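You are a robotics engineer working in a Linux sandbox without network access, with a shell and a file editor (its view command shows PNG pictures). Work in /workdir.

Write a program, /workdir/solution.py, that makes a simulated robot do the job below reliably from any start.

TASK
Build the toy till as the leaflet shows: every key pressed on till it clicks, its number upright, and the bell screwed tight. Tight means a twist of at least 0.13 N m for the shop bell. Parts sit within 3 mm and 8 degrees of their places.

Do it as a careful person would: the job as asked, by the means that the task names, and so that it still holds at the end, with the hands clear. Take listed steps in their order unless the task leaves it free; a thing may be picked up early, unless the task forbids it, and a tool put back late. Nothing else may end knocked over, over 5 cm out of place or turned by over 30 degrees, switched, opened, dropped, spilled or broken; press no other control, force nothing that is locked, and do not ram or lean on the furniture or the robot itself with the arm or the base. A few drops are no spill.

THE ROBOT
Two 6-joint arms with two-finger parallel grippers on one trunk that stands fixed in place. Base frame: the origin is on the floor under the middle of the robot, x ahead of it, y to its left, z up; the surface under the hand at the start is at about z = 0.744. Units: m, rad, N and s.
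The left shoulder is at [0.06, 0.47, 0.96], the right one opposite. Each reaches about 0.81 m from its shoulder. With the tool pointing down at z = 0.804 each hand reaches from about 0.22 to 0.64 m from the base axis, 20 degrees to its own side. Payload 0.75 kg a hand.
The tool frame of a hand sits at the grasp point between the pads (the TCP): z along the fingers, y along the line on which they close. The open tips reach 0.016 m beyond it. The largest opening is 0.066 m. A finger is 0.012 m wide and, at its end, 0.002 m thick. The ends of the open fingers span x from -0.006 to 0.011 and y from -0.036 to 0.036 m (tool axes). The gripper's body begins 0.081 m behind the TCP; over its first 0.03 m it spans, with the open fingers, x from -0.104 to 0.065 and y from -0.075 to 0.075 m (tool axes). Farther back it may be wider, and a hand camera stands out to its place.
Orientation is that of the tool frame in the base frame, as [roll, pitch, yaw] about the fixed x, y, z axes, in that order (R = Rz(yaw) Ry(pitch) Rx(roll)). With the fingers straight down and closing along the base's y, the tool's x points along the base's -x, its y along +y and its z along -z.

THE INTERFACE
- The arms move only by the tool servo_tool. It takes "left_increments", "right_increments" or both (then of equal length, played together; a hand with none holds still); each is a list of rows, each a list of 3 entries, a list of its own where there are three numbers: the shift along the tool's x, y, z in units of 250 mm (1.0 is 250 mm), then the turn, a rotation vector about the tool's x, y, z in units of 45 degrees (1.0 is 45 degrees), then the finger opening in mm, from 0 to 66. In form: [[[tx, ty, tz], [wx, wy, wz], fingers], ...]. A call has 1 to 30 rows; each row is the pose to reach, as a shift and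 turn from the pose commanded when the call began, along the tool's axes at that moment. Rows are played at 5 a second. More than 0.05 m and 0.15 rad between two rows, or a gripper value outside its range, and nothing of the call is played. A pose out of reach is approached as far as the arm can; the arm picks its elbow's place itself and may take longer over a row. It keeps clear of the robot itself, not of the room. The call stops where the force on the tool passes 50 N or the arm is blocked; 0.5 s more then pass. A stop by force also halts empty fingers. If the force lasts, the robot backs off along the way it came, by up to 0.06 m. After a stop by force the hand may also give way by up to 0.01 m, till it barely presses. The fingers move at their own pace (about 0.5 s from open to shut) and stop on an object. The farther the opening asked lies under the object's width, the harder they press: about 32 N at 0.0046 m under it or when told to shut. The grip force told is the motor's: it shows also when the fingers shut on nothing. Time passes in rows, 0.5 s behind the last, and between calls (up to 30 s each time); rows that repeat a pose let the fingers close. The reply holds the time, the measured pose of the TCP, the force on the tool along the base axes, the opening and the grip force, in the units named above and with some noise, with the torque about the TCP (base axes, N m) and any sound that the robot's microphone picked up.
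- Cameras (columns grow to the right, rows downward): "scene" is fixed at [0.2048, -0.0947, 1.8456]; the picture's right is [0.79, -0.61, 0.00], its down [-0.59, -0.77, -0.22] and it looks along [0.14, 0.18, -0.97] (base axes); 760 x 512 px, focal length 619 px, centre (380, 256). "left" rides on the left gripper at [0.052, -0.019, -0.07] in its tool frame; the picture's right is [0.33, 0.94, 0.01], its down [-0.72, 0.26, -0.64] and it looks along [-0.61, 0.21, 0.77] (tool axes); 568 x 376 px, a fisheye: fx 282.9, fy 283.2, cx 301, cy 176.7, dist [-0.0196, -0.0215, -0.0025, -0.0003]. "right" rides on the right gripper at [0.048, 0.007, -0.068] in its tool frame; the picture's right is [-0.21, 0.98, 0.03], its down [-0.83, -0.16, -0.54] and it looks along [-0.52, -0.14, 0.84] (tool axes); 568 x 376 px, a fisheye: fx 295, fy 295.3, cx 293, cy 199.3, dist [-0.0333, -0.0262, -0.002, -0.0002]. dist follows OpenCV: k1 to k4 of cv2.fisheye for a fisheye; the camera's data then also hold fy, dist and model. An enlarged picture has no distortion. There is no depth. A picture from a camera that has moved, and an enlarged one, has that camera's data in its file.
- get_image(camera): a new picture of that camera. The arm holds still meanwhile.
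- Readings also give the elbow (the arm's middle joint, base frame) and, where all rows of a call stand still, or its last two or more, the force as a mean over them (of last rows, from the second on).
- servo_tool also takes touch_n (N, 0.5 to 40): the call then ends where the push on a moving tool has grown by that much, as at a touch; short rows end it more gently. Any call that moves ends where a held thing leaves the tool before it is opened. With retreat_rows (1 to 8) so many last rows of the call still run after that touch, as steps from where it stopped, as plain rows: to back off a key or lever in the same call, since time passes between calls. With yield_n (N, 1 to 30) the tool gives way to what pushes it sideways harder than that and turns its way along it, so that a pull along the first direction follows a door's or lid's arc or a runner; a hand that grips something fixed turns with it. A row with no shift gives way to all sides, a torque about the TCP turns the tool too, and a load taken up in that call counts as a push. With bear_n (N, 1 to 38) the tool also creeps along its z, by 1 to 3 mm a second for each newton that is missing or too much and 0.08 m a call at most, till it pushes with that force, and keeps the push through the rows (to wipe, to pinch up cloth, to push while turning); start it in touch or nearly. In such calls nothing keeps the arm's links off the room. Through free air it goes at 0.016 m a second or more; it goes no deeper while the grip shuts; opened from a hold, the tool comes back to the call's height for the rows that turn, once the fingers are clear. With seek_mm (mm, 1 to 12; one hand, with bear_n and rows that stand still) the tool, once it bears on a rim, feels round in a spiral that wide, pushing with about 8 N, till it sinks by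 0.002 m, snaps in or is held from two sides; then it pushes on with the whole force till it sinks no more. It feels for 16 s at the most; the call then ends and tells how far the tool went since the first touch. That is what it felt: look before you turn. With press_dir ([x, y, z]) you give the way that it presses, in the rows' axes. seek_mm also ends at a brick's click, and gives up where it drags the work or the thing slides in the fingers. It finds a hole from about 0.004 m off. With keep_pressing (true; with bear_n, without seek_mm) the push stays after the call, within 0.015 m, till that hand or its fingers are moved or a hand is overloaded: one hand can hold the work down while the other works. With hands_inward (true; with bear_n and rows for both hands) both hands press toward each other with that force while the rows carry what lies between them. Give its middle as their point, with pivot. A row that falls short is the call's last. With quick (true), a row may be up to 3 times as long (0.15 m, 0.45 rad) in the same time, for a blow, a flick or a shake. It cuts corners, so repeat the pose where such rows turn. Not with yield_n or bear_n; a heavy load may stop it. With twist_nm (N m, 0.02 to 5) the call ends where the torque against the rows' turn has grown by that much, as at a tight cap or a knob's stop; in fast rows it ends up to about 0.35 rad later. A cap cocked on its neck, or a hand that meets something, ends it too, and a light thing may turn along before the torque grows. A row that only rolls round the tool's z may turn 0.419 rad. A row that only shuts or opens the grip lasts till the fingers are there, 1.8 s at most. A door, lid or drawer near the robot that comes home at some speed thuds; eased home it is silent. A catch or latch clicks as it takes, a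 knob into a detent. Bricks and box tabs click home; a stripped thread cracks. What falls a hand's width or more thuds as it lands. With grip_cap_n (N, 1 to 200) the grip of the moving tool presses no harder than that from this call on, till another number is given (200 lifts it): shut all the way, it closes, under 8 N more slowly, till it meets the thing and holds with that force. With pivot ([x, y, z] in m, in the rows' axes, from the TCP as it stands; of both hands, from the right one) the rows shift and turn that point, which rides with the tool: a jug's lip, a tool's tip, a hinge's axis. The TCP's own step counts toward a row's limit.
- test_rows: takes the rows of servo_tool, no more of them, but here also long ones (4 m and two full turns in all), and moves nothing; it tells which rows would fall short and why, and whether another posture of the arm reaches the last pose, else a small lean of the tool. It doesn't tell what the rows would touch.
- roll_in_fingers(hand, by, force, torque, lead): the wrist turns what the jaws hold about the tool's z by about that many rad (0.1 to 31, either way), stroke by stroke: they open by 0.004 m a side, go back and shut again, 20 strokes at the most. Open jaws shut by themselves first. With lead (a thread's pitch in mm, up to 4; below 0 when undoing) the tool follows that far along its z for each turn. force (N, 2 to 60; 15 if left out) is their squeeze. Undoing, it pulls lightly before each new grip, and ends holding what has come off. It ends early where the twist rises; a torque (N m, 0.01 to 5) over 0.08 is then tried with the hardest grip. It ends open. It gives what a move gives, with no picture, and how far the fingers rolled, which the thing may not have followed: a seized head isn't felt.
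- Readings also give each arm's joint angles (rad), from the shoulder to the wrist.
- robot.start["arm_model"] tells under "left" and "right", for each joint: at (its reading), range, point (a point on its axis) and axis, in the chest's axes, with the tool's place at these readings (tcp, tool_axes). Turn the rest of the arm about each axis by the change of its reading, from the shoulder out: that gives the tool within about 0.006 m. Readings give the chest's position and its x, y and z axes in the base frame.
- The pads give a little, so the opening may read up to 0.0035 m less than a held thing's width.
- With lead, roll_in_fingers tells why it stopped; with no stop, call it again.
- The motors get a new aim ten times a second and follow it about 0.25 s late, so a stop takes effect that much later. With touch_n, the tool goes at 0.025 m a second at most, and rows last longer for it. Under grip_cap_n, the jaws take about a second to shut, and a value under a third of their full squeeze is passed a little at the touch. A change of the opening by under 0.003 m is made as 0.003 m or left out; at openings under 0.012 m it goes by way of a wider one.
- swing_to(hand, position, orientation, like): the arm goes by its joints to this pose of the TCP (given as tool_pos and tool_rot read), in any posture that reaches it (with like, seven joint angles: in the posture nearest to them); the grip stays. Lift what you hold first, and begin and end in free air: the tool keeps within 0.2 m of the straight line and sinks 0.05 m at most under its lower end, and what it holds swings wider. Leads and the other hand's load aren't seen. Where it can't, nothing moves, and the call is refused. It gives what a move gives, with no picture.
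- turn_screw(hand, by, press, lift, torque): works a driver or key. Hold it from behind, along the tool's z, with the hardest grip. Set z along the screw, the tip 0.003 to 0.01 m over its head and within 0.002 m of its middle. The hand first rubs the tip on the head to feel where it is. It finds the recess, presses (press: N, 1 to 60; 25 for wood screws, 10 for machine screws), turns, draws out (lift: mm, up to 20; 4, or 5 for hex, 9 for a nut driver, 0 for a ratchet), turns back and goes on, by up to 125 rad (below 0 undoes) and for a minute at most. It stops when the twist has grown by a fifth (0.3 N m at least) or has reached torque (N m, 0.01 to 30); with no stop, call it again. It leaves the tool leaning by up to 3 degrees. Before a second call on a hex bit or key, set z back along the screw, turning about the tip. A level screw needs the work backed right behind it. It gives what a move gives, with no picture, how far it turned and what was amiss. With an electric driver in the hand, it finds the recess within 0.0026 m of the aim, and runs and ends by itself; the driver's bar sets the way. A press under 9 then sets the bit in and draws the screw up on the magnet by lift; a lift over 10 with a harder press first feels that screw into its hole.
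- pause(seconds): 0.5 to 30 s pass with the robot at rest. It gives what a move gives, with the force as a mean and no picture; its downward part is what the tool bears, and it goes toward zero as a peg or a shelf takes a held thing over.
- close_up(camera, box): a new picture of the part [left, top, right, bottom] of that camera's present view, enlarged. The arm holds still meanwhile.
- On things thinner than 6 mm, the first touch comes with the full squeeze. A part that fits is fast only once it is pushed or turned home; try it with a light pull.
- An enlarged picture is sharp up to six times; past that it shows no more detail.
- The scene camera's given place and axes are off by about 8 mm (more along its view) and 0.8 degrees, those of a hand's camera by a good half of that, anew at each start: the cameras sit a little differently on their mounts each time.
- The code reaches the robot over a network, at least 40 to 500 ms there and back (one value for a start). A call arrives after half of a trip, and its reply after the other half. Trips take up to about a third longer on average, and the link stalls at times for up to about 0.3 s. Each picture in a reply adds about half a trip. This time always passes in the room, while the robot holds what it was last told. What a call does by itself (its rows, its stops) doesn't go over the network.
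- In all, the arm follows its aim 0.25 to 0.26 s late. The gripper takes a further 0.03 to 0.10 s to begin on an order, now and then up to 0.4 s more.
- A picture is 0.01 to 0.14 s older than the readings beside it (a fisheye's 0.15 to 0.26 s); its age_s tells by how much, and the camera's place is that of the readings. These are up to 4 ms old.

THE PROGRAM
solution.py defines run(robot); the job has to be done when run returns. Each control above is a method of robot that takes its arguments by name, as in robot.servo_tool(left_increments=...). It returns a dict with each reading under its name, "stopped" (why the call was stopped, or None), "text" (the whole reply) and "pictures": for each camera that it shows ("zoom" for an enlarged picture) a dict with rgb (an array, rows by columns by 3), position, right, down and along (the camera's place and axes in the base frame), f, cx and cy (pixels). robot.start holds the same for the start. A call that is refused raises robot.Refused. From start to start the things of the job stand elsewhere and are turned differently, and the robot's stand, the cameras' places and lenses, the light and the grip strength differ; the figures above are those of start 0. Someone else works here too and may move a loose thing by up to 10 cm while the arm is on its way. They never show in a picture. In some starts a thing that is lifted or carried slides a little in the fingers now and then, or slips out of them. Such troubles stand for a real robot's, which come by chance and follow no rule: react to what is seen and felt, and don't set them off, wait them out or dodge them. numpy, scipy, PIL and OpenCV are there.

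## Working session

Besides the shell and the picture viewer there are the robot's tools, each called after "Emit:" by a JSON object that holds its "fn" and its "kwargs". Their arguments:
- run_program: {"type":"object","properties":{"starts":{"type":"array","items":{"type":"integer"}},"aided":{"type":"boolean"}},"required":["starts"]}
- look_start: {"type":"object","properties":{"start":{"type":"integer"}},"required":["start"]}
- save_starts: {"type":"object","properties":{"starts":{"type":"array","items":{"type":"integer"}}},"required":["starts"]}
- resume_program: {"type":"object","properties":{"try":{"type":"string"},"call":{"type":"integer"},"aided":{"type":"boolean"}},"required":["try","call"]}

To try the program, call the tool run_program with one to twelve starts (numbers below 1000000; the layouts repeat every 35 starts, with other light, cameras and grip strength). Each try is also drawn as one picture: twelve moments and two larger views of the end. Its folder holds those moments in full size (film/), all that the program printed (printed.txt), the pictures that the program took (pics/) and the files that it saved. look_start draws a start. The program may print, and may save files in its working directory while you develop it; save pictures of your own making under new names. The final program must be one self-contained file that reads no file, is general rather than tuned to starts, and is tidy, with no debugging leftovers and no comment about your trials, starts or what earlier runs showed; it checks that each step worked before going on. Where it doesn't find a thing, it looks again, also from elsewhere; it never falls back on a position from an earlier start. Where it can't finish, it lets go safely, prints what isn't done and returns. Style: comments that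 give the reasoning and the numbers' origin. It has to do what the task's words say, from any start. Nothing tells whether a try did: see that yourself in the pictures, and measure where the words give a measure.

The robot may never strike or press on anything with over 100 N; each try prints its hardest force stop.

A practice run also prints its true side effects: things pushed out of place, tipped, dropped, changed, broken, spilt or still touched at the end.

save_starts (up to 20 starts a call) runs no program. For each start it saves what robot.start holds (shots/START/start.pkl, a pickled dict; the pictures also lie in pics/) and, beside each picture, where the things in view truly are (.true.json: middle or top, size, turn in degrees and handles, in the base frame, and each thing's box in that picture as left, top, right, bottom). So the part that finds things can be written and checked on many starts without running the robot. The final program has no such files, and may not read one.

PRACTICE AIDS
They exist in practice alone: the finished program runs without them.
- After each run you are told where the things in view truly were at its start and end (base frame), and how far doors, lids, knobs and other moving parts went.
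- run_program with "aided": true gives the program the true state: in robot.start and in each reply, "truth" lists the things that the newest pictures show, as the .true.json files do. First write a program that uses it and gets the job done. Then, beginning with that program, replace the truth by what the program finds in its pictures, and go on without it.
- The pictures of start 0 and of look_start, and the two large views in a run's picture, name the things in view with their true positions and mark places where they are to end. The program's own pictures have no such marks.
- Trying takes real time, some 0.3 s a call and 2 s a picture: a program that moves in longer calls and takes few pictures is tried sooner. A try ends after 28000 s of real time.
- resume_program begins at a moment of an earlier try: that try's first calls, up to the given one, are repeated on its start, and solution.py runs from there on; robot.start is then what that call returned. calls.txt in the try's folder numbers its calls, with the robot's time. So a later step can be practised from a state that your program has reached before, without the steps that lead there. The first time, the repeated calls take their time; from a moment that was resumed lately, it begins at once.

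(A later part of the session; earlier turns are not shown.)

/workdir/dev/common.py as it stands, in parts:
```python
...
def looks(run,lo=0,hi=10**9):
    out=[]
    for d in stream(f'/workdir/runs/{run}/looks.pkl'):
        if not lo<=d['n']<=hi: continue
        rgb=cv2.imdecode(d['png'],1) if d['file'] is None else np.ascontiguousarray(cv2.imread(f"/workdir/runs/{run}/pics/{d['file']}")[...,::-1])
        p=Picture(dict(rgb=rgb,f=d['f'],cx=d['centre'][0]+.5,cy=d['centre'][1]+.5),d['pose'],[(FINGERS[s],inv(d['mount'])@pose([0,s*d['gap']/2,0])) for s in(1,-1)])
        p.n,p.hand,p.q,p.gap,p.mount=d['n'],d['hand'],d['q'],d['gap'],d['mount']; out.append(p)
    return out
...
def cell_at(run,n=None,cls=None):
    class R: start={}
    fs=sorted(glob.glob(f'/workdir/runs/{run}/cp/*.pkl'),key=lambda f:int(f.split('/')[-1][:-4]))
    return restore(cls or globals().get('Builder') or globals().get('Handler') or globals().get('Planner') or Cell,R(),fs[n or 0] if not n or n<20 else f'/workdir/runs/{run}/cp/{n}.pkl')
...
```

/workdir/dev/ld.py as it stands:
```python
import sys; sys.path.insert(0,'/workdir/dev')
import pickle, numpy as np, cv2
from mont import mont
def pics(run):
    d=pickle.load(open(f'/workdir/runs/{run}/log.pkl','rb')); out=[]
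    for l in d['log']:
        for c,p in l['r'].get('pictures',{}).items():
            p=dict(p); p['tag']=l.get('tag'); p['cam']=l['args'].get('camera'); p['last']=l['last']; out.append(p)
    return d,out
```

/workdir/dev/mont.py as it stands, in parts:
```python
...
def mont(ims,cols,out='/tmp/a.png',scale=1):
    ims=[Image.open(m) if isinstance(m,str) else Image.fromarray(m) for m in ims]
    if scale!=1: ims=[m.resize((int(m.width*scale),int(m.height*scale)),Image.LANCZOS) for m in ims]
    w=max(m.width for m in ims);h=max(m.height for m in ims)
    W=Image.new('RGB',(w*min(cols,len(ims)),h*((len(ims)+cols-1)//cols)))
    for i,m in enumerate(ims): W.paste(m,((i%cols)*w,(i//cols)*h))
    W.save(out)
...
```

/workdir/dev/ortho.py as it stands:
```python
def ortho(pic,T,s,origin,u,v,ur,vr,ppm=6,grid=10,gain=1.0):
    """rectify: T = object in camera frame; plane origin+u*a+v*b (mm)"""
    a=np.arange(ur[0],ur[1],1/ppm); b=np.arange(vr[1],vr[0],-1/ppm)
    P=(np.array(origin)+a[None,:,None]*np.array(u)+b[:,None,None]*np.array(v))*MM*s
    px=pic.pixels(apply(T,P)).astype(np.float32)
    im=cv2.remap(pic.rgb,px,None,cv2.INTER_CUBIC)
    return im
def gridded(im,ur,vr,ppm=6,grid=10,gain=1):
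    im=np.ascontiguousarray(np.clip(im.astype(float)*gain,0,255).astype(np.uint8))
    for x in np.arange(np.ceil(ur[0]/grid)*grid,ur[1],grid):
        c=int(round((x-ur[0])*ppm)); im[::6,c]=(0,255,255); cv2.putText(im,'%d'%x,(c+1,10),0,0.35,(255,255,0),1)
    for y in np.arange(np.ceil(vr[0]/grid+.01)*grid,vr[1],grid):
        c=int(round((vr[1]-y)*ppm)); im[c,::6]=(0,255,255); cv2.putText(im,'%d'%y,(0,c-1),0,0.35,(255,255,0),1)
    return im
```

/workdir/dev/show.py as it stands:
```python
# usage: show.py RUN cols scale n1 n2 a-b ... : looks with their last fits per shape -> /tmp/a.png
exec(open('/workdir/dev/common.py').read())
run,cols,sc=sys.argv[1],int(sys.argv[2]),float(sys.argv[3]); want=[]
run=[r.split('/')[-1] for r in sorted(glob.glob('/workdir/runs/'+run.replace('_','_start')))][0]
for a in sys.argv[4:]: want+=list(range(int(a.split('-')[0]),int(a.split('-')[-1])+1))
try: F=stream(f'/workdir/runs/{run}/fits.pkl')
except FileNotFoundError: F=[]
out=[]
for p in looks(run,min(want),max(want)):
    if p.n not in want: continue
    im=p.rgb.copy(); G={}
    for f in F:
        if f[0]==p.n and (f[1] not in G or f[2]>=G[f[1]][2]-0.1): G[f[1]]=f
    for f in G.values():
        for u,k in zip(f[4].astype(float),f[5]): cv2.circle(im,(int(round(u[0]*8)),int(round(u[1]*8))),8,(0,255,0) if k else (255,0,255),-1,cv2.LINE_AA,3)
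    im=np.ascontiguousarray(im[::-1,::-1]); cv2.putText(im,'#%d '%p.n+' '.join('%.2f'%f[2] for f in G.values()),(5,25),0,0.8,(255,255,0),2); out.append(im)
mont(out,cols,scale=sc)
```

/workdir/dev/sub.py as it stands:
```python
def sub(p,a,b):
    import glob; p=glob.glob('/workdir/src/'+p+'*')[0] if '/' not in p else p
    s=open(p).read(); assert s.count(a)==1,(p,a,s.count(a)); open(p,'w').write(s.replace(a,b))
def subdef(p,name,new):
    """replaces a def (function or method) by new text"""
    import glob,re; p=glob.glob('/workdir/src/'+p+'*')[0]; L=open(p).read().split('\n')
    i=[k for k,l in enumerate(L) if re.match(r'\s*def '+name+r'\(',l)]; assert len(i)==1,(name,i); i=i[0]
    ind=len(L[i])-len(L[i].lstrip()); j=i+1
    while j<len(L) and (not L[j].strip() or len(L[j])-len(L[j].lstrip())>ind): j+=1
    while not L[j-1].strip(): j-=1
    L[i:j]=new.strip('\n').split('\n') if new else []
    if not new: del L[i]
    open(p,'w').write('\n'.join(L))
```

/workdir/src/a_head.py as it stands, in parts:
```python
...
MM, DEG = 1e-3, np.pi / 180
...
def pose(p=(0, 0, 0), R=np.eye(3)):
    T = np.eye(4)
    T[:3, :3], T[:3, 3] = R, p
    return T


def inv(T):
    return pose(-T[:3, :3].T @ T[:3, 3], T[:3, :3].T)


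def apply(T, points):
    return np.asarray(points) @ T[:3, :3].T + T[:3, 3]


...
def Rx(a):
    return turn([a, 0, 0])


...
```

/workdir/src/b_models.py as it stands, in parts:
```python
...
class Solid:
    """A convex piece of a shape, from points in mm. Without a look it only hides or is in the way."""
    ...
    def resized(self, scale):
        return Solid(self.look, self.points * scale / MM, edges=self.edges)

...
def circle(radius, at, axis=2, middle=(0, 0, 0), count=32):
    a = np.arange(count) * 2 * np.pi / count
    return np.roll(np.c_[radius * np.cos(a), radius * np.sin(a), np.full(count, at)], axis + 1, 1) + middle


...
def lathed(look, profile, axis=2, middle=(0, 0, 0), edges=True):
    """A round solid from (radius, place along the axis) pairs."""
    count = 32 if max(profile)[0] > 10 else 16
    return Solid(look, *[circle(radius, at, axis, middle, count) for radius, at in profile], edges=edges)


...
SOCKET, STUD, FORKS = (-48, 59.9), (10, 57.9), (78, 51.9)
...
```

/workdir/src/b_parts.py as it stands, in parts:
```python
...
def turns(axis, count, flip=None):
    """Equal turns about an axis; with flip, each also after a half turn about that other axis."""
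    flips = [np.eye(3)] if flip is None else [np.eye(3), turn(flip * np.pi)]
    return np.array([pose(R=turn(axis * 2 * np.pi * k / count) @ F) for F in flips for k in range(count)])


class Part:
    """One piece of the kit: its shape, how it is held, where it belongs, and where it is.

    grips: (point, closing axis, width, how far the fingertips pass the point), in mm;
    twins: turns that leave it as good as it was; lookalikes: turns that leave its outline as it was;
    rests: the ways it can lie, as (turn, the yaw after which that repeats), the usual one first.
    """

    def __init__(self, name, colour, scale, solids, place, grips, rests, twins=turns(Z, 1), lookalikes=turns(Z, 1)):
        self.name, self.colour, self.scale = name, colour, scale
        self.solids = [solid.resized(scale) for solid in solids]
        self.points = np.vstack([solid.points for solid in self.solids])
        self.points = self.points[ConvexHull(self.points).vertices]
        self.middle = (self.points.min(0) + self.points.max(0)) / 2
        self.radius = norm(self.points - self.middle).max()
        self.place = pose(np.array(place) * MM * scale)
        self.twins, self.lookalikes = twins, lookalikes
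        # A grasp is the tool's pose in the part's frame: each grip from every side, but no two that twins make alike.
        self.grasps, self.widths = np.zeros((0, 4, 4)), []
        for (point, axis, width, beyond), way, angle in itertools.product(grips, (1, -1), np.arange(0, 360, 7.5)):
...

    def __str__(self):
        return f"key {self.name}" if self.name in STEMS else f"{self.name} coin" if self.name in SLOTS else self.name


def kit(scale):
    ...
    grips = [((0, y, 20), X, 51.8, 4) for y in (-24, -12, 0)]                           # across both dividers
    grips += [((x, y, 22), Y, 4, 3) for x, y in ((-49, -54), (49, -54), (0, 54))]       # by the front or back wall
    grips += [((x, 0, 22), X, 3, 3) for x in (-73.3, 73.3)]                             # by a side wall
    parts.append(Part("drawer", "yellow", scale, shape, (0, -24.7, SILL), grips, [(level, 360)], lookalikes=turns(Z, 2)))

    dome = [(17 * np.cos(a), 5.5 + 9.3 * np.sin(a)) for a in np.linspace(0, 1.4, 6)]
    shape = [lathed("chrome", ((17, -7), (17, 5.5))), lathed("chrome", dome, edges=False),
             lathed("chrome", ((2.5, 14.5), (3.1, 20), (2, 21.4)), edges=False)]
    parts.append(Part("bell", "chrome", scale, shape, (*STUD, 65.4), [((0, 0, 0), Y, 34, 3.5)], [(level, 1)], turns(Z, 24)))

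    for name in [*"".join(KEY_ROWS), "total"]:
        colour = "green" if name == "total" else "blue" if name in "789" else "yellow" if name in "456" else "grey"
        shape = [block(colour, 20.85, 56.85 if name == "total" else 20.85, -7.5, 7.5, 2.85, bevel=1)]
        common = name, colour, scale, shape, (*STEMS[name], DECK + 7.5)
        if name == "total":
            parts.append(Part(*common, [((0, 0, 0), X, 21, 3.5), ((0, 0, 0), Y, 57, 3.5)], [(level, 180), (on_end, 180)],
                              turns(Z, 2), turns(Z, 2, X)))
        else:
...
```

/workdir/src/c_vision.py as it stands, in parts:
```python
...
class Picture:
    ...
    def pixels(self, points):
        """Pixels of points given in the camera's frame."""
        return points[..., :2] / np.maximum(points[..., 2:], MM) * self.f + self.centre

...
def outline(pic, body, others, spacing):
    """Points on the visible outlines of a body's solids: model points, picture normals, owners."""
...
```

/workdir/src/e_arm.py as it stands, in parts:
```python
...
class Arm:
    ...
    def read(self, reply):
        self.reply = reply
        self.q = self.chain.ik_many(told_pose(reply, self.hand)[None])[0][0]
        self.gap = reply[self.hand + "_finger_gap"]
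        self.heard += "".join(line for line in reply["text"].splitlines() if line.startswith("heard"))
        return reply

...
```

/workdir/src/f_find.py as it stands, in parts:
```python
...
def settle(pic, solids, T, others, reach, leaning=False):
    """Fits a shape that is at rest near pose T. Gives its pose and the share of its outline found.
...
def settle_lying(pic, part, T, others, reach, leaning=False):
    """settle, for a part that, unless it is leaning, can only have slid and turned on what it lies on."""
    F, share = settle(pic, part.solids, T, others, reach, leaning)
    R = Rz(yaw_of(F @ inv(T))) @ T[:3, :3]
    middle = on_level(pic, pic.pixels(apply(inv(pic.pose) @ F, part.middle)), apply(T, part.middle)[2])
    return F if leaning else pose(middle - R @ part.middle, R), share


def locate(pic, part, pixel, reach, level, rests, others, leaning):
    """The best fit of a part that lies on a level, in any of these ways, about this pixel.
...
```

```bash
cd /workdir && cat src/c_vision.py src/b_models.py
```

```text
# ---------------------------------------------------------------- fitting shapes to pictures

class Picture:
    """An enlarged (so undistorted) picture, with the best estimate of its camera's pose."""

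    def __init__(self, data, camera_pose, fingers=()):
        self.rgb, self.pose, self.fingers = data["rgb"], camera_pose, list(fingers)
        self.f, self.centre = data["f"], np.array([data["cx"], data["cy"]]) - 0.5
        self.size = np.array(self.rgb.shape[1::-1])
        # In logarithms, light and colour cast drop out of the step across an edge.
        self.log = np.log(cv2.GaussianBlur(self.rgb.astype(np.float32), (0, 0), 0.7) + 12)
        self.blurs = {}

    def blurred(self, sigma):
        if sigma not in self.blurs:
            self.blurs[sigma] = cv2.GaussianBlur(self.log, (0, 0), sigma)
        return self.blurs[sigma]

    def forget(self):
        """Drops the image and keeps its geometry."""
        self.rgb = self.log = self.blurs = None

    def pixels(self, points):
        """Pixels of points given in the camera's frame."""
        return points[..., :2] / np.maximum(points[..., 2:], MM) * self.f + self.centre

    def rays(self, pixels):
        flat = (pixels - self.centre) / self.f
        return np.concatenate([flat, np.ones_like(flat[..., :1])], -1)

    def inside(self, pixels, margin=0):
        return np.all((pixels >= margin) & (pixels <= self.size - 1 - margin), -1)


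def sample(image, pixels):
    flat = pixels.reshape(pixels.shape[0], -1, 2).astype(np.float32)
    out = cv2.remap(image, flat, None, cv2.INTER_LINEAR, borderMode=cv2.BORDER_REPLICATE)
    return out.reshape(pixels.shape[:-1] + image.shape[2:])


def first_hits(rays, bodies):
    """Depth and number of the first solid on each camera ray; bodies are (solids, pose)."""
    depth, which, count = np.full(len(rays), np.inf), np.full(len(rays), -1), 0
    for solids, T in bodies:
        origin, ways = inv(T)[:3, 3], rays @ T[:3, :3]
        along = unit(ways)
        for solid in solids:
            to = solid.middle - origin
            near = np.flatnonzero(to @ to - (along @ to) ** 2 < solid.radius ** 2)
            if len(near):
                rate = ways[near] @ solid.planes[:, :3].T + 1e-15
                t = -(solid.planes[:, :3] @ origin + solid.planes[:, 3]) / rate
                enter, leave = np.where(rate < 0, t, 0).max(1), np.where(rate > 0, t, np.inf).min(1)
                hit = (enter < leave) & (enter < depth[near])
                depth[near[hit]], which[near[hit]] = enter[hit], count
            count += 1
    return depth, which


def before_camera(points, T):
    """The corners of a convex solid at pose T, cut off 1 cm before the camera."""
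    depth = apply(T, points)[:, 2] - 0.01
    front, back = depth > 0, depth <= 0
    share = depth[front, None] / (depth[front, None] - depth[back])
    cuts = points[front, None] + share[..., None] * (points[back] - points[front, None])
    return np.vstack([points[front], cuts.reshape(-1, 3)])


def outline(pic, body, others, spacing):
    """Points on the visible outlines of a body's solids: model points, picture normals, owners."""
    solids, T = body
    points, normals, owners = [np.zeros((0, 3))], [np.zeros((0, 2))], [np.zeros(0, int)]
    for k, solid in enumerate(solids):
        model = before_camera(solid.points, T)
        if solid.look is None or len(model) < 4:
            continue
        corners = apply(T, model)
        px = pic.pixels(corners)
        a = cv2.convexHull(px.astype(np.float32), returnPoints=False)[:, 0]
        b = np.roll(a, -1)
        length = norm(px[b] - px[a]) + 1e-9
        ends = np.cumsum(length)
        at = np.arange(spacing / 2, min(ends[-1], 4000 * spacing), spacing)
        side = np.searchsorted(ends, at)
        a, b, share = a[side], b[side], 1 - (ends[side] - at) / length[side]
        share = share * corners[a, 2] / (share * corners[a, 2] + (1 - share) * corners[b, 2])
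        points.append(model[a] + share[:, None] * (model[b] - model[a]))
        normals.append((px[b] - px[a])[:, ::-1] * [1, -1] / length[side, None])
        owners.append(np.full(len(at), k))
    points, normals, owners = np.vstack(points), np.vstack(normals), np.concatenate(owners)
    keep = pic.inside(pic.pixels(apply(T, points)), 4)
    points, normals, owners = points[keep], normals[keep], owners[keep]
    seen = apply(T, points)
    px, n = pic.pixels(seen), len(points)
    bodies = [body] + list(others)
    depth, which = first_hits(pic.rays(np.vstack([px - 1.5 * normals, px + 3 * normals])), bodies)
    looks = np.array([s.look or "" for b in bodies for s in b[0]] + ["behind"])
    # An edge counts where its own colour lies inside, and outside another one that is no nearer.
    keep = (looks[which[:n]] == looks[owners]) & (looks[which[n:]] != looks[owners])
    keep &= depth[n:] > seen[:, 2] * (1 - 12 / pic.f) - MM
    keep &= np.array([s.edges for s in solids])[owners]
    return points[keep], normals[keep], owners[keep]


def edge_strength(step, weights):
    """How well colour steps (inside less outside) suit each point's look; 1 is a clear edge."""
    shape = (len(weights),) + (1,) * (step.ndim - 2)
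    signed = np.sum(step * weights[:, :3].reshape(*shape, 3), -1)
    return signed + weights[:, 3].reshape(shape) * norm(step)


def best_shift(pic, px, normals, weights, reach):
    """The shift of the whole outline, up to reach pixels, that puts it on the clearest edges."""
    some = slice(None, None, max(1, len(px) // 160))
    px, normals, weights = px[some], normals[some], weights[some]
    grain = max(reach / 14, 1.5)
    log = pic.blurred(0.75 * 1.5 ** round(np.log(grain / 1.5) / np.log(1.5)))
    line = np.arange(-round(reach / grain), round(reach / grain) + 1) * grain
    shifts = np.stack(np.meshgrid(line, line), -1).reshape(-1, 2)
    at, side = px[:, None] + shifts, grain * normals[:, None]
    strength = edge_strength(sample(log, at - side) - sample(log, at + side), weights)
    score = np.mean(np.clip(strength, -0.5, 1.5) * pic.inside(at), 0)
    score *= 1 - 0.15 * (norm(shifts) / reach) ** 2
    return shifts[score.argmax()], grain, score.max()


def edge_peaks(pic, px, normals, weights, reach):
    """Offsets and strengths of the edges met along each normal, within reach pixels."""
    line = np.arange(-reach - 3, reach + 4)
    at = px[:, None] + line[:, None] * normals[:, None]
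    along = normals[:, None, ::-1] * [-1, 1]
    profile = sum(sample(pic.log, at + k * along) for k in (-1.5, 0, 1.5)) / 3
    step = (profile[:, :-4] + profile[:, 1:-3] - profile[:, 3:-1] - profile[:, 4:]) / 2
    strength = edge_strength(step, weights)
    a, b, c = strength[:, :-2], strength[:, 1:-1], strength[:, 2:]
    peak = (b >= a) & (b > c) & (b > 0.35) & pic.inside(at[:, 3:-3], 2)
    offsets = line[3:-3] + np.clip(0.5 * (a - c) / np.minimum(a - 2 * b + c, -1e-9), -0.5, 0.5)
    return offsets, np.where(peak, np.minimum(b, 1.5), 0)


class Fit:
    """A shape's pose in the camera's frame, the share of its outline found, and how sure the pose is."""

    def __init__(self, T, share=0.0, information=np.zeros((6, 6))):
        self.T, self.share, self.information = T, share, information


def belief(spread, axes=np.eye(3)):
    """A prior from standard deviations of shift and turn in a frame in which the shape has these axes."""
    both = np.kron(np.eye(2), axes[:3, :3])
    return both.T @ np.diag(1 / np.square(spread)) @ both


def fit_shape(pic, solids, guess, prior, reach, others=(), slack=0.25 * MM):
    """Moves the guessed pose till the shape's outlines lie on the picture's edges.

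    prior: how sure the guess is (inverse covariance of shift and turn in the shape's axes);
    reach: how far off the guess may be, across the view; others: bodies that may hide it.
    """
    T = guess
    spacing = np.clip(len(outline(pic, (solids, T), others, 6)[0]) / 6, 2, 6)          # in pixels; closer on a small outline
    points, normals, owners = outline(pic, (solids, T), others, spacing)
    if len(points) < 12:
        return Fit(guess)
    looks = np.array([LOOKS.get(s.look, (0, 0, 0, 0)) for s in solids])
    seen = apply(T, points)
    per_m = pic.f / np.median(seen[:, 2])
    fine = max(slack * per_m, 0.7)
    shift, grain, _ = best_shift(pic, pic.pixels(seen), normals, looks[owners], reach * per_m)
    T = shifted(T, np.r_[shift / per_m, 0])
    wide = max(2.5 * grain, 4 * fine)
    for widths in ([wide, wide, wide * 0.7], np.geomspace(wide * 0.6, 1.5 * fine, 4), [1.5 * fine, fine, fine]):
        points, normals, owners = outline(pic, (solids, T), others, spacing)
        if len(points) < 12:
            return Fit(guess)
        start = pic.pixels(apply(T, points))
        offsets, strengths = edge_peaks(pic, start, normals, looks[owners], int(2.5 * widths[0]) + 1)
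        rows = np.arange(len(points))
        for width in widths:
            seen = apply(T, points)
            misses = offsets - np.sum((pic.pixels(seen) - start) * normals, 1)[:, None]
            merit = strengths * np.exp(-0.5 * (misses / (1.5 * width)) ** 2)
            best = merit.argmax(1)
            miss, weight = misses[rows, best], np.minimum(merit[rows, best], 1)
            slope = np.c_[normals, -np.sum(normals * seen[:, :2], 1) / seen[:, 2]] * pic.f / seen[:, 2:]
            slope = slope @ T[:3, :3]
            J = np.c_[slope, np.cross(points, slope)]
            # Neighbouring points err alike, so about four of them count as one reading.
            Jw = J * (weight / (4 * width * fine))[:, None]
            information = Jw.T @ J
            T = nudge(T, np.linalg.solve(information + prior, Jw.T @ miss + prior @ step_to(T, guess)))
    good = (strengths[rows, best] > 0) & (np.abs(miss) < 2 * fine)
    return Fit(T, good.mean(), information)


# ---------------------------------------------------------------- the kit's shapes

# What tells a colour from its surroundings: weights on the step in log red, green and blue
# across its outline, and a weight on the step's size for colours that may be lighter or darker.
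LOOKS = {
    "red": (2, -2, 0, 0), "cream": (-2, 2, 0, 0), "dark": (-2.5, 0, 0, 0), "shade": (-2, -2, 0, 0),
    "blue": (-2, 0, 2, 0), "yellow": (0, 2, -2, 0), "green": (-2.5, 2.5, 0, 0), "wood": (3, 0, -3, 0),
    "brown": (0, 0, 0, 3), "grey": (0, 0, 0, 7), "chrome": (0, 0, 0, 10),
}


class Solid:
    """A convex piece of a shape, from points in mm. Without a look it only hides or is in the way."""

    def __init__(self, look, *rings, edges=True):
        self.look, self.edges, self.points = look, edges, np.vstack(rings) * MM
        self.planes = np.unique(ConvexHull(self.points).equations.round(7), axis=0)
        self.middle = (self.points.min(0) + self.points.max(0)) / 2
        self.radius = norm(self.points - self.middle).max()

    def resized(self, scale):
        return Solid(self.look, self.points * scale / MM, edges=self.edges)

    def moved(self, T, edges=True):
        return Solid(self.look, apply(T, self.points) / MM, edges=self.edges and edges)


def ring(width, depth, z, radius=0.0, x=0.0, y=0.0):
    """A level rectangle with rounded corners."""
    arc = np.linspace(0, np.pi / 2, 4 if radius else 1)
    return np.array([(x + sx * (width / 2 + radius * (np.cos(a) - 1)), y + sy * (depth / 2 + radius * (np.sin(a) - 1)), z)
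                     for sx in (1, -1) for sy in (1, -1) for a in arc])


def circle(radius, at, axis=2, middle=(0, 0, 0), count=32):
    a = np.arange(count) * 2 * np.pi / count
    return np.roll(np.c_[radius * np.cos(a), radius * np.sin(a), np.full(count, at)], axis + 1, 1) + middle


def block(look, width, depth, low, high, radius=0.0, x=0.0, y=0.0, edges=True, bevel=0.0):
    top = ring(width - 2 * bevel, depth - 2 * bevel, high, max(radius - bevel, 0), x, y)
    return Solid(look, ring(width, depth, low, radius, x, y), ring(width, depth, high - bevel, radius, x, y), top, edges=edges)


def lathed(look, profile, axis=2, middle=(0, 0, 0), edges=True):
    """A round solid from (radius, place along the axis) pairs."""
    count = 32 if max(profile)[0] > 10 else 16
    return Solid(look, *[circle(radius, at, axis, middle, count) for radius, at in profile], edges=edges)


def edge_points(solids, spacing=8 * MM):
    """Points along the edges of solids, for telling what they would touch."""
    ends = np.vstack([s.points[ConvexHull(s.points).simplices[:, [0, 1, 1, 2, 2, 0]].reshape(-1, 2)] for s in solids])
    points = np.vstack([s.points for s in solids] + [np.linspace(a, b, 2 + int(norm(b - a) / spacing)) for a, b in ends])
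    return points[np.unique(np.rint(points / spacing), axis=0, return_index=True)[1]]


# Sizes are in mm at the kit's middle size; all parts grow or shrink by one factor, found at the start.
# They are the parts' own, measured from camera pictures. The till's frame: x to the right,
# y to the back, z up from the middle of its underside. A part in its place has the same axes.
DECK, STEM_TOP, SLOT_TOP, SOCKET_TOP, STUD_TOP, FORK_TOP, SILL = 50.0, 58.1, 61.45, 63.5, 71.0, 77.6, 6.0
KEY_ROWS = ("789", "456", "1230")                    # the leaflet's view from above, back row first
STEMS = {name: ((-84, -48, -12, 26)[column], 13.9 - 36 * row)
         for row, names in enumerate(KEY_ROWS) for column, name in enumerate(names)}
STEMS["total"] = (26, -4.1)
SLOTS = {"brown": (-64.1, 26), "silver": (-34.1, 30), "gold": (-4.1, 34)}     # y, and the coin's diameter
SOCKET, STUD, FORKS = (-48, 59.9), (10, 57.9), (78, 51.9)


def till_solids():
    solids = [Solid("red", ring(217, 161, 0, 1), ring(220, 164, 2.8, 2), ring(220, 164, 48.1, 2), ring(216.6, 160.6, 49.8, 1)),
              block("cream", 146.5, 110.6, 49.8, DECK, 5.3, -29, -22)]
    solids += [block("dark", 8.75, 35.65 if name == "total" else 8.75, DECK, STEM_TOP, 0, *at) for name, at in STEMS.items()]
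    solids += [block("dark", size + 0.7, 5.63, SLOT_TOP, SLOT_TOP + 0.02, 0, 80, y) for y, size in SLOTS.values()]
    solids += [block("red", 4, 27, 49.8, FORK_TOP, 0, FORKS[0] + dx, FORKS[1], False) for dx in (-20, 20)]
    return solids + [block("red", 44, 84, 49.8, SLOT_TOP, 3, 80, -34, False),
                     block("red", 26, 26, 49.8, SOCKET_TOP, 3, *SOCKET, False), block(None, 9, 9, 49.8, STUD_TOP, 3, *STUD)]


def finger(side):
    """One finger at zero opening, in the tool's frame: the tapered end, whose outline is fitted, and its root."""
    flip = np.array([1, side, 1])
    tip = np.array([(x, y, 16.3) for x in (-1.7, 8.3) for y in (0, 1.7)]) * flip
    waist = np.array([(-13.8, 3.3, -18), (17, 3.3, -18), (-13, 17, -18), (15, 17.1, -18)]) * flip
    return [Solid("dark", tip, waist),
            Solid("dark", waist, ring(58, 21, -42, 0, 0, 15) * flip, ring(58, 20, -58, 0, 0, 16) * flip,
                  ring(40, 19, -77, 0, 0, 16.5) * flip, edges=False)]


TILL = till_solids()
SIDES = [block(None, w, d, 0, 44, 0, x, y) for w, d, x, y in ((220, 0.4, 0, -82), (220, 0.4, 0, 82), (0.4, 164, -110, 0), (0.4, 164, 110, 0))]
FINGERS = {side: finger(side) for side in (1, -1)}
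FINGERTIP = np.array([3.3, 0, 16.3]) * MM            # midway between the ends of the fingers
GRIPPER = [block(None, 44, 152, -101, -77), block(None, 64, 64, -220, -85, 0, -6),          # rail, motors
           Solid(None, ring(16, 46, -94, 0, -96), ring(80, 46, -118, 0, -76), ring(50, 46, -140, 0, -62))]
FINGER_POINTS = np.vstack([FINGERS[1][0].points, edge_points(FINGERS[1][:1], 6 * MM), edge_points(FINGERS[1][1:], 14 * MM)])
GRIPPER_POINTS, CAMERA_POINTS = edge_points(GRIPPER, 20 * MM), edge_points([block(None, 30, 30, -26, 8, 6, 4)], 12 * MM)
```

```bash
cd /workdir && OMP_NUM_THREADS=1 python3 dev/show.py 071_535 4 0.6 238 241 244 247 250 252 255 257
```

```text
(no output)
```

View /tmp/a.png

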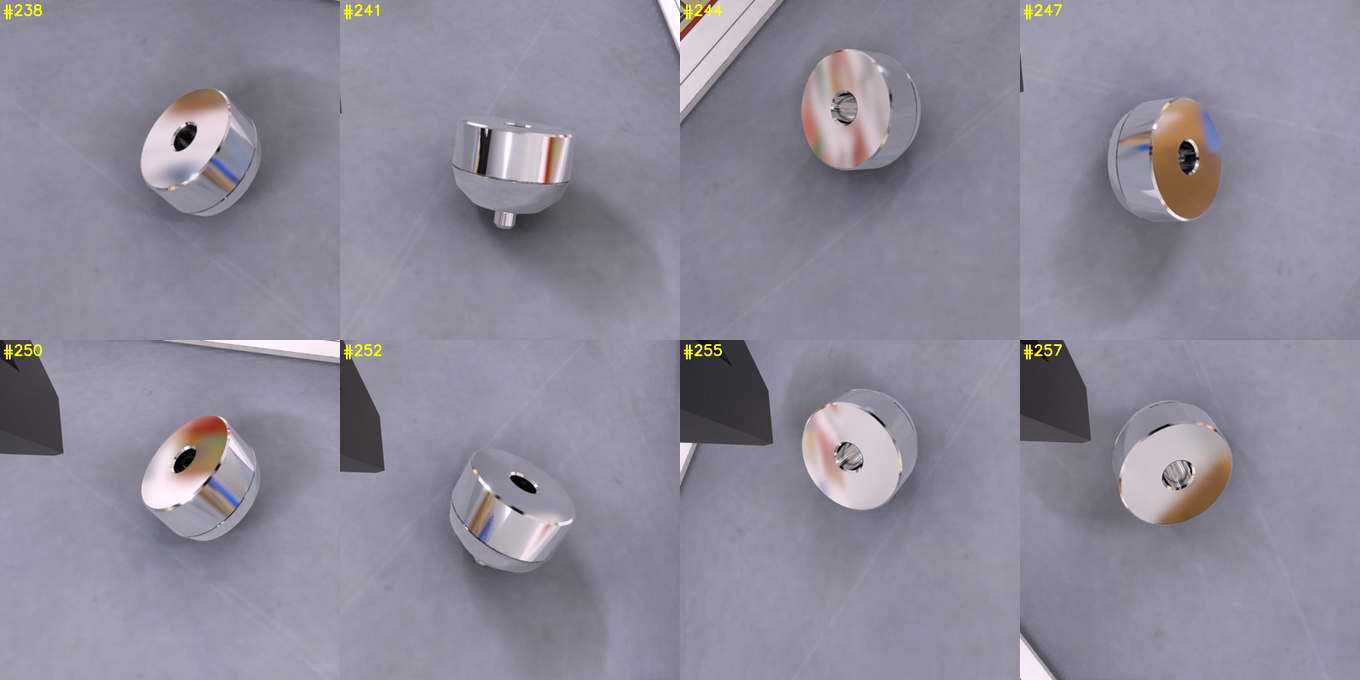

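```bash
cd /workdir && cat dev/ba.py | head -40; cat > /tmp/b1.py <<'E'
exec(open('/workdir/dev/common.py').read())
run='071_start535'
c=cell_at(run,-1); print(c.scale,c.table)
P=[p for p in looks(run,238,257) if p.n in (238,241,244,247,250,252,255,257)]
pickle.dump((c.scale,c.table,c.parts['bell'].pose,[(p.n,p.rgb,p.f,p.centre,p.pose,p.gap,p.mount) for p in P]),open('/tmp/bellpics.pkl','wb'))
dome = [(17 * np.cos(a), 5.5 + 9.3 * np.sin(a)) for a in np.linspace(0, 1.4, 6)]
shape = [lathed("chrome", ((17, -7), (17, 5.5))), lathed("chrome", dome, edges=False),
             lathed("chrome", ((2.5, 14.5), (3.1, 20), (2, 21.4)), edges=False),
             lathed("grey", ((16.6,-7.02),(16.6,-7))), lathed("chrome", ((4.5,-7.04),(4.5,-7.02)))]
b=Part("bell","chrome",c.scale,shape,(*STUD,65.4),[((0,0,0),Y,34,3.5)],[(np.eye(3),1),(Rx(90*DEG),360),(Rx(139*DEG),360)],turns(Z,24))
pt=c.parts['bell'].pose[:3,3]+[0,0,0.01]
out=[]
for p in P:
    px=p.pixels(apply(inv(p.pose),pt)); r=[]
    for k in range(3):
        t=time.time(); T,s=locate(p,b,px,0.015,c.table,b.rests[k:k+1],p.fingers,False)
        r.append((s,T)); print(p.n,k,round(s,2),T[:3,3]*1e3,T[:3,2]*100,round(time.time()-t,2))
    T,s=settle(p,b.solids,r[2][1],p.fingers,2*MM,True); print('   free',round(s,2),T[:3,3]*1e3,T[:3,2]*100,np.degrees(np.arccos(T[2,2])))
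    im=p.rgb.copy(); B=inv(p.pose)@T
    for u in p.pixels(apply(B,outline(p,([Solid(x.look,x.points/MM) for x in b.solids],B),[],5)[0])): cv2.circle(im,tuple(np.int32(u*8)),8,(0,255,0),-1,cv2.LINE_AA,3)
    out.append(np.ascontiguousarray(im[::-1,::-1]))
mont(out,4,scale=0.7)
E
OMP_NUM_THREADS=1 python3 /tmp/b1.py
```

```text
# bundle adjustment of a parametric model over many fits
from scipy.optimize import nnls
def draw(pic,fit,solids=None,scale=1,flip=True):
    im=pic.rgb.copy()
    if fit.found is not None:
        pts,n,o,f,g=fit.found
        for u,k in zip(pic.pixels(apply(fit.T,pts)),g): cv2.circle(im,(int(round(u[0]*8)),int(round(u[1]*8))),8,(0,255,0) if k else (255,0,255),-1,cv2.LINE_AA,3)
    if flip: im=np.ascontiguousarray(im[::-1,::-1])
    cv2.putText(im,'%.2f'%fit.share,(5,25),0,0.9,(255,255,0),2)
    return im
def bundle(make,par,free,obs,sig=3.0,slack=0.25e-3):
    """obs: (pic, fit, scale). one Gauss-Newton step with poses eliminated"""
    H=np.eye(len(free))/sig**2; g=np.zeros(len(free)); rs=[]
    for pic,fit,s,*ex in obs:
        S=make(par,*ex); dS=[]
        for k in free:
            p=dict(par); p[k]+=0.01; dS.append([(a.points-b.points)/0.01 for a,b in zip(make(p,*ex),S)])
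        pts,n,o,f,good=fit.found
        seen=apply(fit.T,pts); miss=np.sum((f-pic.pixels(seen))*n,1)
        fine=max(slack*pic.f/np.median(seen[:,2]),0.7)
        w=np.exp(-0.5*(miss/(1.5*fine))**2)*good/fine**2/4
        sl=np.c_[n,-np.sum(n*seen[:,:2],1)/seen[:,2]]*pic.f/seen[:,2:]@fit.T[:3,:3]
        J=np.c_[sl,np.cross(pts,sl)]; A=np.zeros((len(pts),len(free)))
        for k in set(o):
            m=o==k; V=S[k].points*s; px=pic.pixels(apply(fit.T,V))
            a=cv2.convexHull(px.astype(np.float32),returnPoints=False)[:,0]; b=np.roll(a,-1)
            e=V[b]-V[a]; t=np.clip(np.einsum('ijk,jk->ij',pts[m][:,None]-V[a],e)/(np.sum(e*e,1)+1e-15),0,1)
            j=norm(pts[m][:,None]-V[a]-t[...,None]*e).argmin(1); t=t[np.arange(len(j)),j][:,None]
            for c,d in enumerate(dS): A[m,c]=np.sum(sl[m]*(d[k][a[j]]*(1-t)+d[k][b[j]]*t),1)*s
        Hp=np.linalg.inv((J*w[:,None]).T@J+getattr(fit,'prior',np.eye(6)*1e-3)); B=(A*w[:,None]).T@J
        H+=(A*w[:,None]).T@A-B@Hp@B.T; g+=(A*w[:,None]).T@miss-B@Hp@((J*w[:,None]).T@miss+(fit.prior@step_to(fit.T,fit.guess) if hasattr(fit,'prior') else 0)); rs+=list(miss[good])
    d=np.linalg.solve(H,g); sd=np.sqrt(np.diag(np.linalg.inv(H)))
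    par=dict(par)
    for k,v in zip(free,d): par[k]+=np.clip(v,-1.5,1.5)
    return par,dict(zip(free,sd)),np.std(rs)
def camT(p): return pose(p['position'],Rotation.from_matrix(np.c_[p['right'],p['down'],p['along']]).as_matrix())
def toolT(r,h): return pose(r[h+'_tool_pos'],Rotation.from_euler('xyz',r[h+'_tool_rot']).as_matrix())
1.029981790216549 0.7420627070694285
238 0 0.75 [ 654.8 -117.9  749.3] [  0.   0. 100.] 0.03
238 1 0.88 [ 651.5 -122.4  759.6] [-72.1  69.3   0. ] 0.17
238 2 0.69 [ 649.9 -119.9  760. ] [ 61.2  23.7 -75.5] 0.32
   free 0.75 [ 649.5 -119.5  760.6] [ 51.   34.3 -78.9] 142.06805946682837
241 0 0.89 [ 650.9 -109.5  749.3] [  0.   0. 100.] 0.04
241 1 0.79 [ 649.8 -119.6  759.6] [11.3 99.4  0. ] 0.23
241 2 0.92 [ 649.6 -121.7  760. ] [  1.5 -65.6 -75.5] 0.23
   free 0.94 [ 649.8 -121.3  759.1] [  3.2 -67.6 -73.6] 137.39618210985748
244 0 0.79 [ 656.4 -123.9  749.3] [  0.   0. 100.] 0.03
244 1 0.87 [ 651.1 -118.1  759.6] [-80.9 -58.8   0. ] 0.19
244 2 0.94 [ 649.2 -118.6  760. ] [  1.7 -65.6 -75.5] 0.31
   free 0.98 [ 648.7 -118.4  760.9] [ -1.4 -60.1 -79.9] 143.04586019826334
247 0 0.77 [ 651.6 -117.9  749.3] [  0.   0. 100.] 0.04
247 1 0.8 [ 650.1 -118.5  759.6] [   2.2 -100.     0. ] 0.17
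247 2 0.7 [ 650.6 -119.4  760. ] [ 50.6  41.7 -75.5] 0.32
   free 0.74 [ 651.1 -119.   755.2] [ 41.2  22.5 -88.3] 152.0272792033402
250 0 0.74 [ 655.8 -117.6  749.3] [  0.   0. 100.] 0.03
250 1 0.83 [ 650.7 -122.5  759.6] [-63.9  76.9   0. ] 0.18
250 2 0.64 [ 650.  -119.7  760. ] [ 61.   24.2 -75.5] 0.31
   free 0.68 [ 652.6 -118.6  755.4] [ 76.2  26.6 -59.1] 126.19460441257822
252 0 0.7 [ 652.2 -115.   749.3] [  0.   0. 100.] 0.04
252 1 0.73 [ 650.1 -119.2  759.6] [26.7 96.4  0. ] 0.2
252 2 0.61 [ 650.3 -119.5  760. ] [ 39.5  52.4 -75.5] 0.31
   free 0.62 [ 650.7 -118.6  758.2] [ 37.5  64.5 -66.6] 131.77777019950818
255 0 0.44 [ 653.9 -119.6  749.3] [  0.   0. 100.] 0.03
255 1 0.85 [ 651.7 -120.5  759.6] [-71.9  69.6   0. ] 0.16
255 2 0.94 [ 649.5 -118.5  760. ] [  3.4 -65.5 -75.5] 0.29
   free 0.97 [ 649.9 -118.8  759.3] [  2.7 -58.  -81.4] 144.51145207886853
257 0 0.55 [ 650.7 -118.2  749.3] [  0.   0. 100.] 0.04
257 1 0.8 [ 652.2 -121.4  759.6] [-71.3  70.1   0. ] 0.16
257 2 0.77 [ 651.7 -112.5  760. ] [ 34.2  56.  -75.5] 0.31
   free 0.78 [ 652.  -112.3  759.9] [ 37.1  57.2 -73.2] 137.04453095776856
```

View /tmp/a.png

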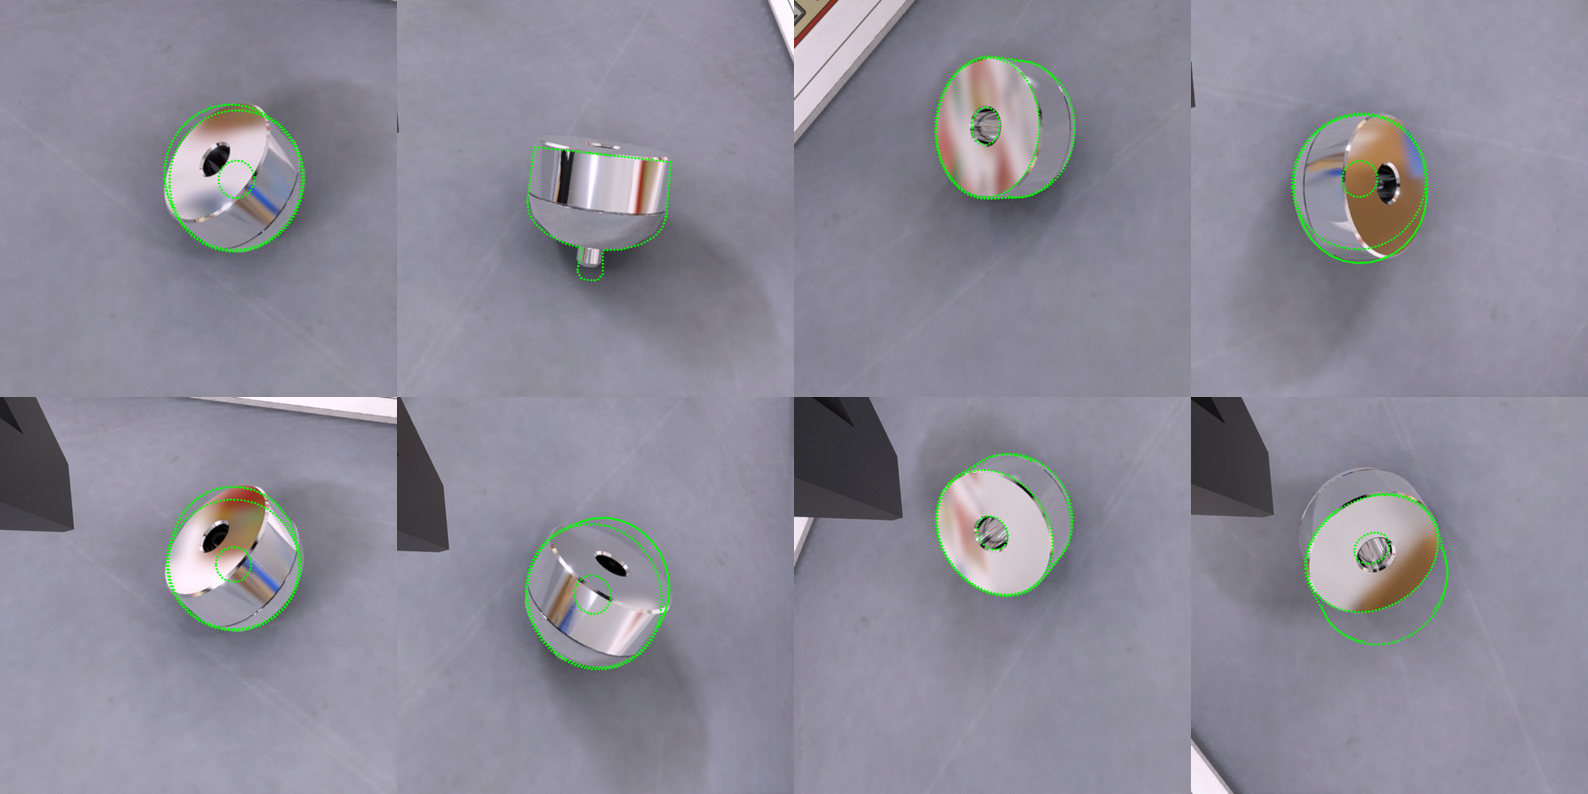

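```bash
cd /workdir && cat > /tmp/b2.py <<'E'
exec(open('/workdir/dev/common.py').read())
run='071_start535'
c=cell_at(run,-1)
P=[p for p in looks(run,238,257) if p.n in (238,241,244,247,250,252,255,257)]
dome = [(17 * np.cos(a), 5.5 + 9.3 * np.sin(a)) for a in np.linspace(0, 1.4, 6)]
def mk(top=5.5,dh=9.3,kn=21.4,kr=3.1,rh=4.5,dr=17):
    dome = [(dr * np.cos(a), top + dh * np.sin(a)) for a in np.linspace(0, 1.4, 6)]
    return [s.resized(c.scale) for s in [lathed("chrome", ((17, -7), (17, top))), lathed("grey", dome),
             lathed("chrome", ((kr, top+dh-.3), (kr, kn-.7), (kr-.7, kn))),
             lathed("grey", ((16.6,-7.02),(16.6,-7))), lathed("chrome", ((rh,-7.04),(rh,-7.02)))]]
S=mk(*map(float,sys.argv[1:]))
T0=pose([.6495,-.119,.760],Rx(143*DEG))
out=[]
for p in P:
    T,s=settle(p,S,T0,p.fingers,4*MM,True)
    T,s=settle(p,S,T,p.fingers,1*MM,True)
    print(p.n,round(s,2),T[:3,3]*1e3,T[:3,2]*100,np.degrees(np.arccos(T[2,2])).round(1),(apply(T,np.vstack([x.points for x in S[1:2]]))[:,2].min()-c.table)*1e3,(apply(T,S[2].points)[:,2].min()-c.table)*1e3)
    im=cv2.resize(p.rgb,None,fx=2,fy=2); B=inv(p.pose)@T
    U=p.pixels(apply(B,outline(p,(S,B),[],5)[0]))*2+.5
    for u in U: cv2.circle(im,tuple(np.int32(u*8)),8,(0,255,0),-1,cv2.LINE_AA,3)
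    m=np.int32(p.pixels(apply(B,np.array([0,0,.003])))*2)
    out.append(np.ascontiguousarray(im[m[1]-250:m[1]+250,m[0]-250:m[0]+250][::-1,::-1]))
mont(out,4,scale=0.8)
E
OMP_NUM_THREADS=1 python3 /tmp/b2.py 7 9.3 21 2.7 4.3
```

```text
238 0.99 [ 652.  -117.9  755.6] [  1.  -59.4 -80.4] 143.5 -5.190800630694992 -5.114130028298525
241 0.91 [ 650.2 -117.1  757.3] [ -0.9 -68.6 -72.7] 136.7 -3.840500426599114 -1.8711358250753651
244 0.97 [ 651.3 -119.6  758. ] [  1.5 -60.2 -79.8] 142.9 -2.834931532952667 -2.596870948750052
247 1.0 [ 650.6 -117.8  756.2] [  1.7 -60.3 -79.7] 142.9 -4.55731953884464 -4.304017315803987
250 0.96 [ 651.8 -118.1  757.5] [  1.6 -60.  -80. ] 143.1 -3.3316739678698193 -3.1402853852182666
252 0.92 [ 650.5 -118.   758.2] [  1.4 -60.7 -79.4] 142.6 -2.684830806772287 -2.3358436101689195
255 0.94 [ 650.9 -118.7  757.5] [  1.6 -59.3 -80.5] 143.6 -3.2662016267326344 -3.202345589146227
257 0.98 [ 650.5 -119.   756.8] [  0.5 -56.4 -82.6] 145.6 -3.7536591114927242 -4.257622750136414
```

View /tmp/a.png

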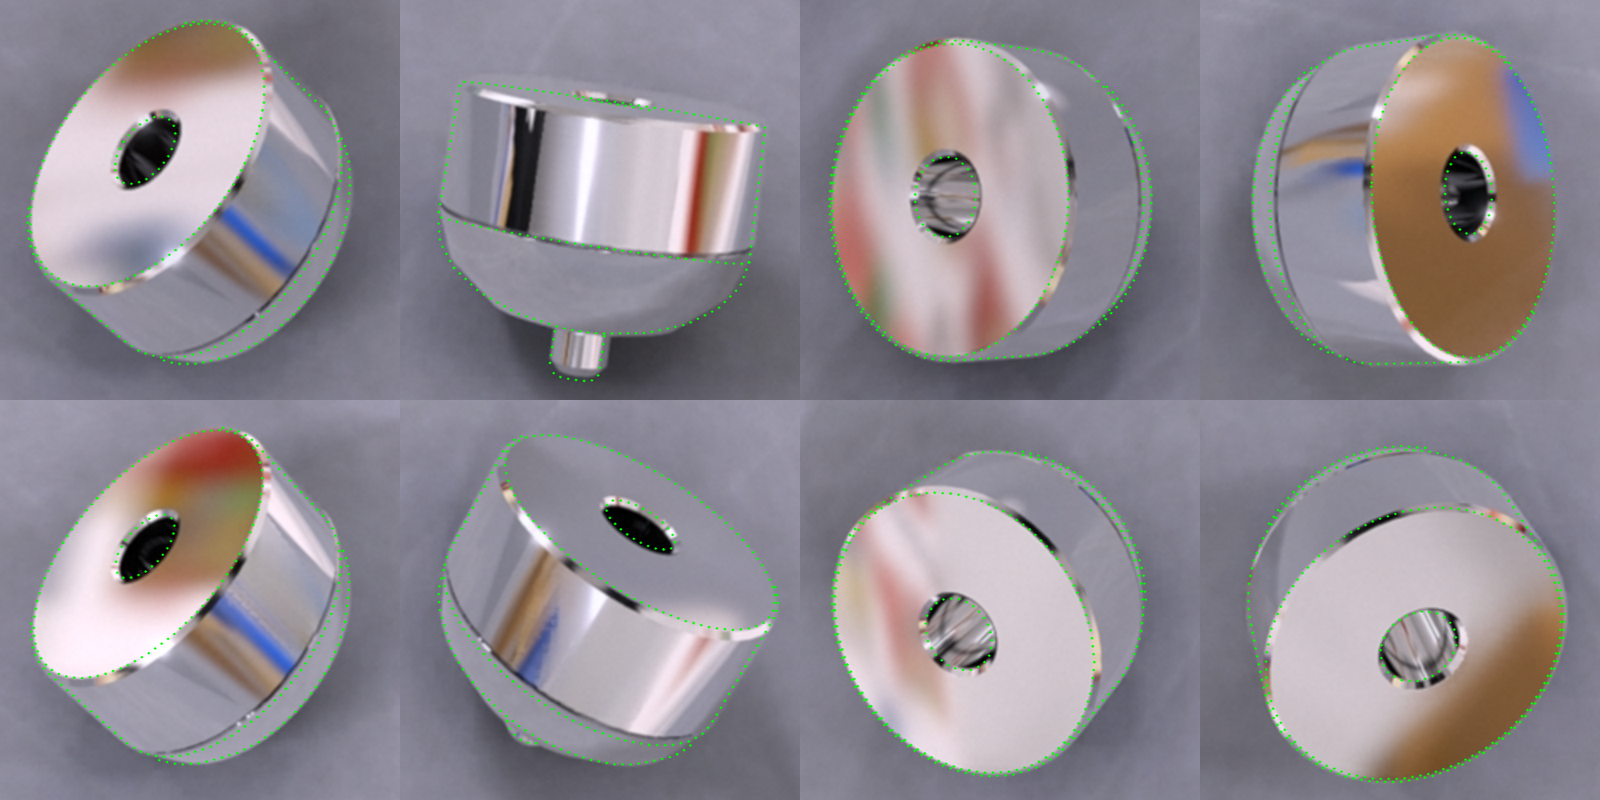

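```bash
cd /workdir && cp -r src /tmp/src_069 && cat > /tmp/e.py <<'E'
exec(open('/workdir/dev/sub.py').read())
sub('b_parts','''    rests: the ways it can lie, as (turn, the yaw after which that repeats), the usual one first.
    """

    def __init__(self, name, colour, scale, solids, place, grips, rests, twins=turns(Z, 1), lookalikes=turns(Z, 1)):
        self.name, self.colour, self.scale = name, colour, scale
        self.solids = [solid.resized(scale) for solid in solids]
''','''    rests: the ways it can lie, as (turn, the yaw after which that repeats), the usual one first;
    marks: further solids, whose outlines show only once it has fallen over.
    """

    def __init__(self, name, colour, scale, solids, place, grips, rests, twins=turns(Z, 1), lookalikes=turns(Z, 1), marks=()):
        self.name, self.colour, self.scale = name, colour, scale
        self.solids, self.marks = ([solid.resized(scale) for solid in shape] for shape in (solids, marks))
''')
sub('b_parts','''    def __str__(self):''','''    def shape_at(self, T):
        return self.solids + self.marks * int(T[2, 2] < 0.9)

    def __str__(self):''')
sub('b_parts','''    parts.append(Part("bell", "chrome", scale, shape, (*STUD, 65.4), [((0, 0, 0), Y, 34, 3.5)], [(level, 1)], turns(Z, 24)))
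''','''    marks = [lathed("grey", [(17.05, 6.5)] + [(r + 0.1, z + 0.1) for r, z in dome[1:]]), lathed("chrome", ((2.7, 14.5), (2.7, 20))),
             lathed("grey", ((16.6, -7.02), (16.6, -7))), lathed("chrome", ((4.3, -7.04), (4.3, -7.02)))]    # dome, knob, underside, hole
    parts.append(Part("bell", "chrome", scale, shape, (*STUD, 65.4), [((0, 0, 0), Y, 34, 3.5)],
                      [(level, 1), (on_side, 360), (Rx(143 * DEG), 360)], turns(Z, 24), marks=marks))         # the last: on dome and knob
''')
sub('f_find','''    F, share = settle(pic, part.solids, T, others, reach, leaning)''','''    F, share = settle(pic, part.shape_at(T), T, others, reach, leaning)''')
E
python3 /tmp/e.py; grep -h "see_again bell" runs/06[0-7]_*/notes.txt 2>/dev/null | awk '{print $4}' | sort -n | tr '\n' ' '; cat dev/n.sh; ls runs/067_start522; ls -d runs/06*/looks.pkl | wc -l
```

```text
bell bell bell bell bell bell bell bell bell bell bell bell bell bell bell bell bell bell bell bell bell bell bell bell bell bell bell bell bell bell bell bell bell bell bell bell bell bell bell bell bell #!/bin/bash
# dev/n.sh RUN [lo hi] : with a range all notes, else a digest
for f in /workdir/runs/${1/_/_start}*/notes.txt; do
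[ -n "$2" ] && [[ $f != */${1/_/_start}/* ]] && continue
if [ -n "$2" ]; then awk -v a=$2 -v b=$3 '{n=substr($1,2)+0; if(n>=a&&n<=b)print}' $f | grep -v -e judge -e CHECKP | cut -c1-200 | sed 's/ [0-9]*s / /; s/-0 /0 /g'
else echo "== $(basename $(dirname $f))"; python3 /workdir/dev/digest.py $f; fi; done
calls.pkl
calls.txt
cp
film
film.png
fits.pkl
looks.pkl
notes.txt
pics
printed.txt
solution.py
26
```

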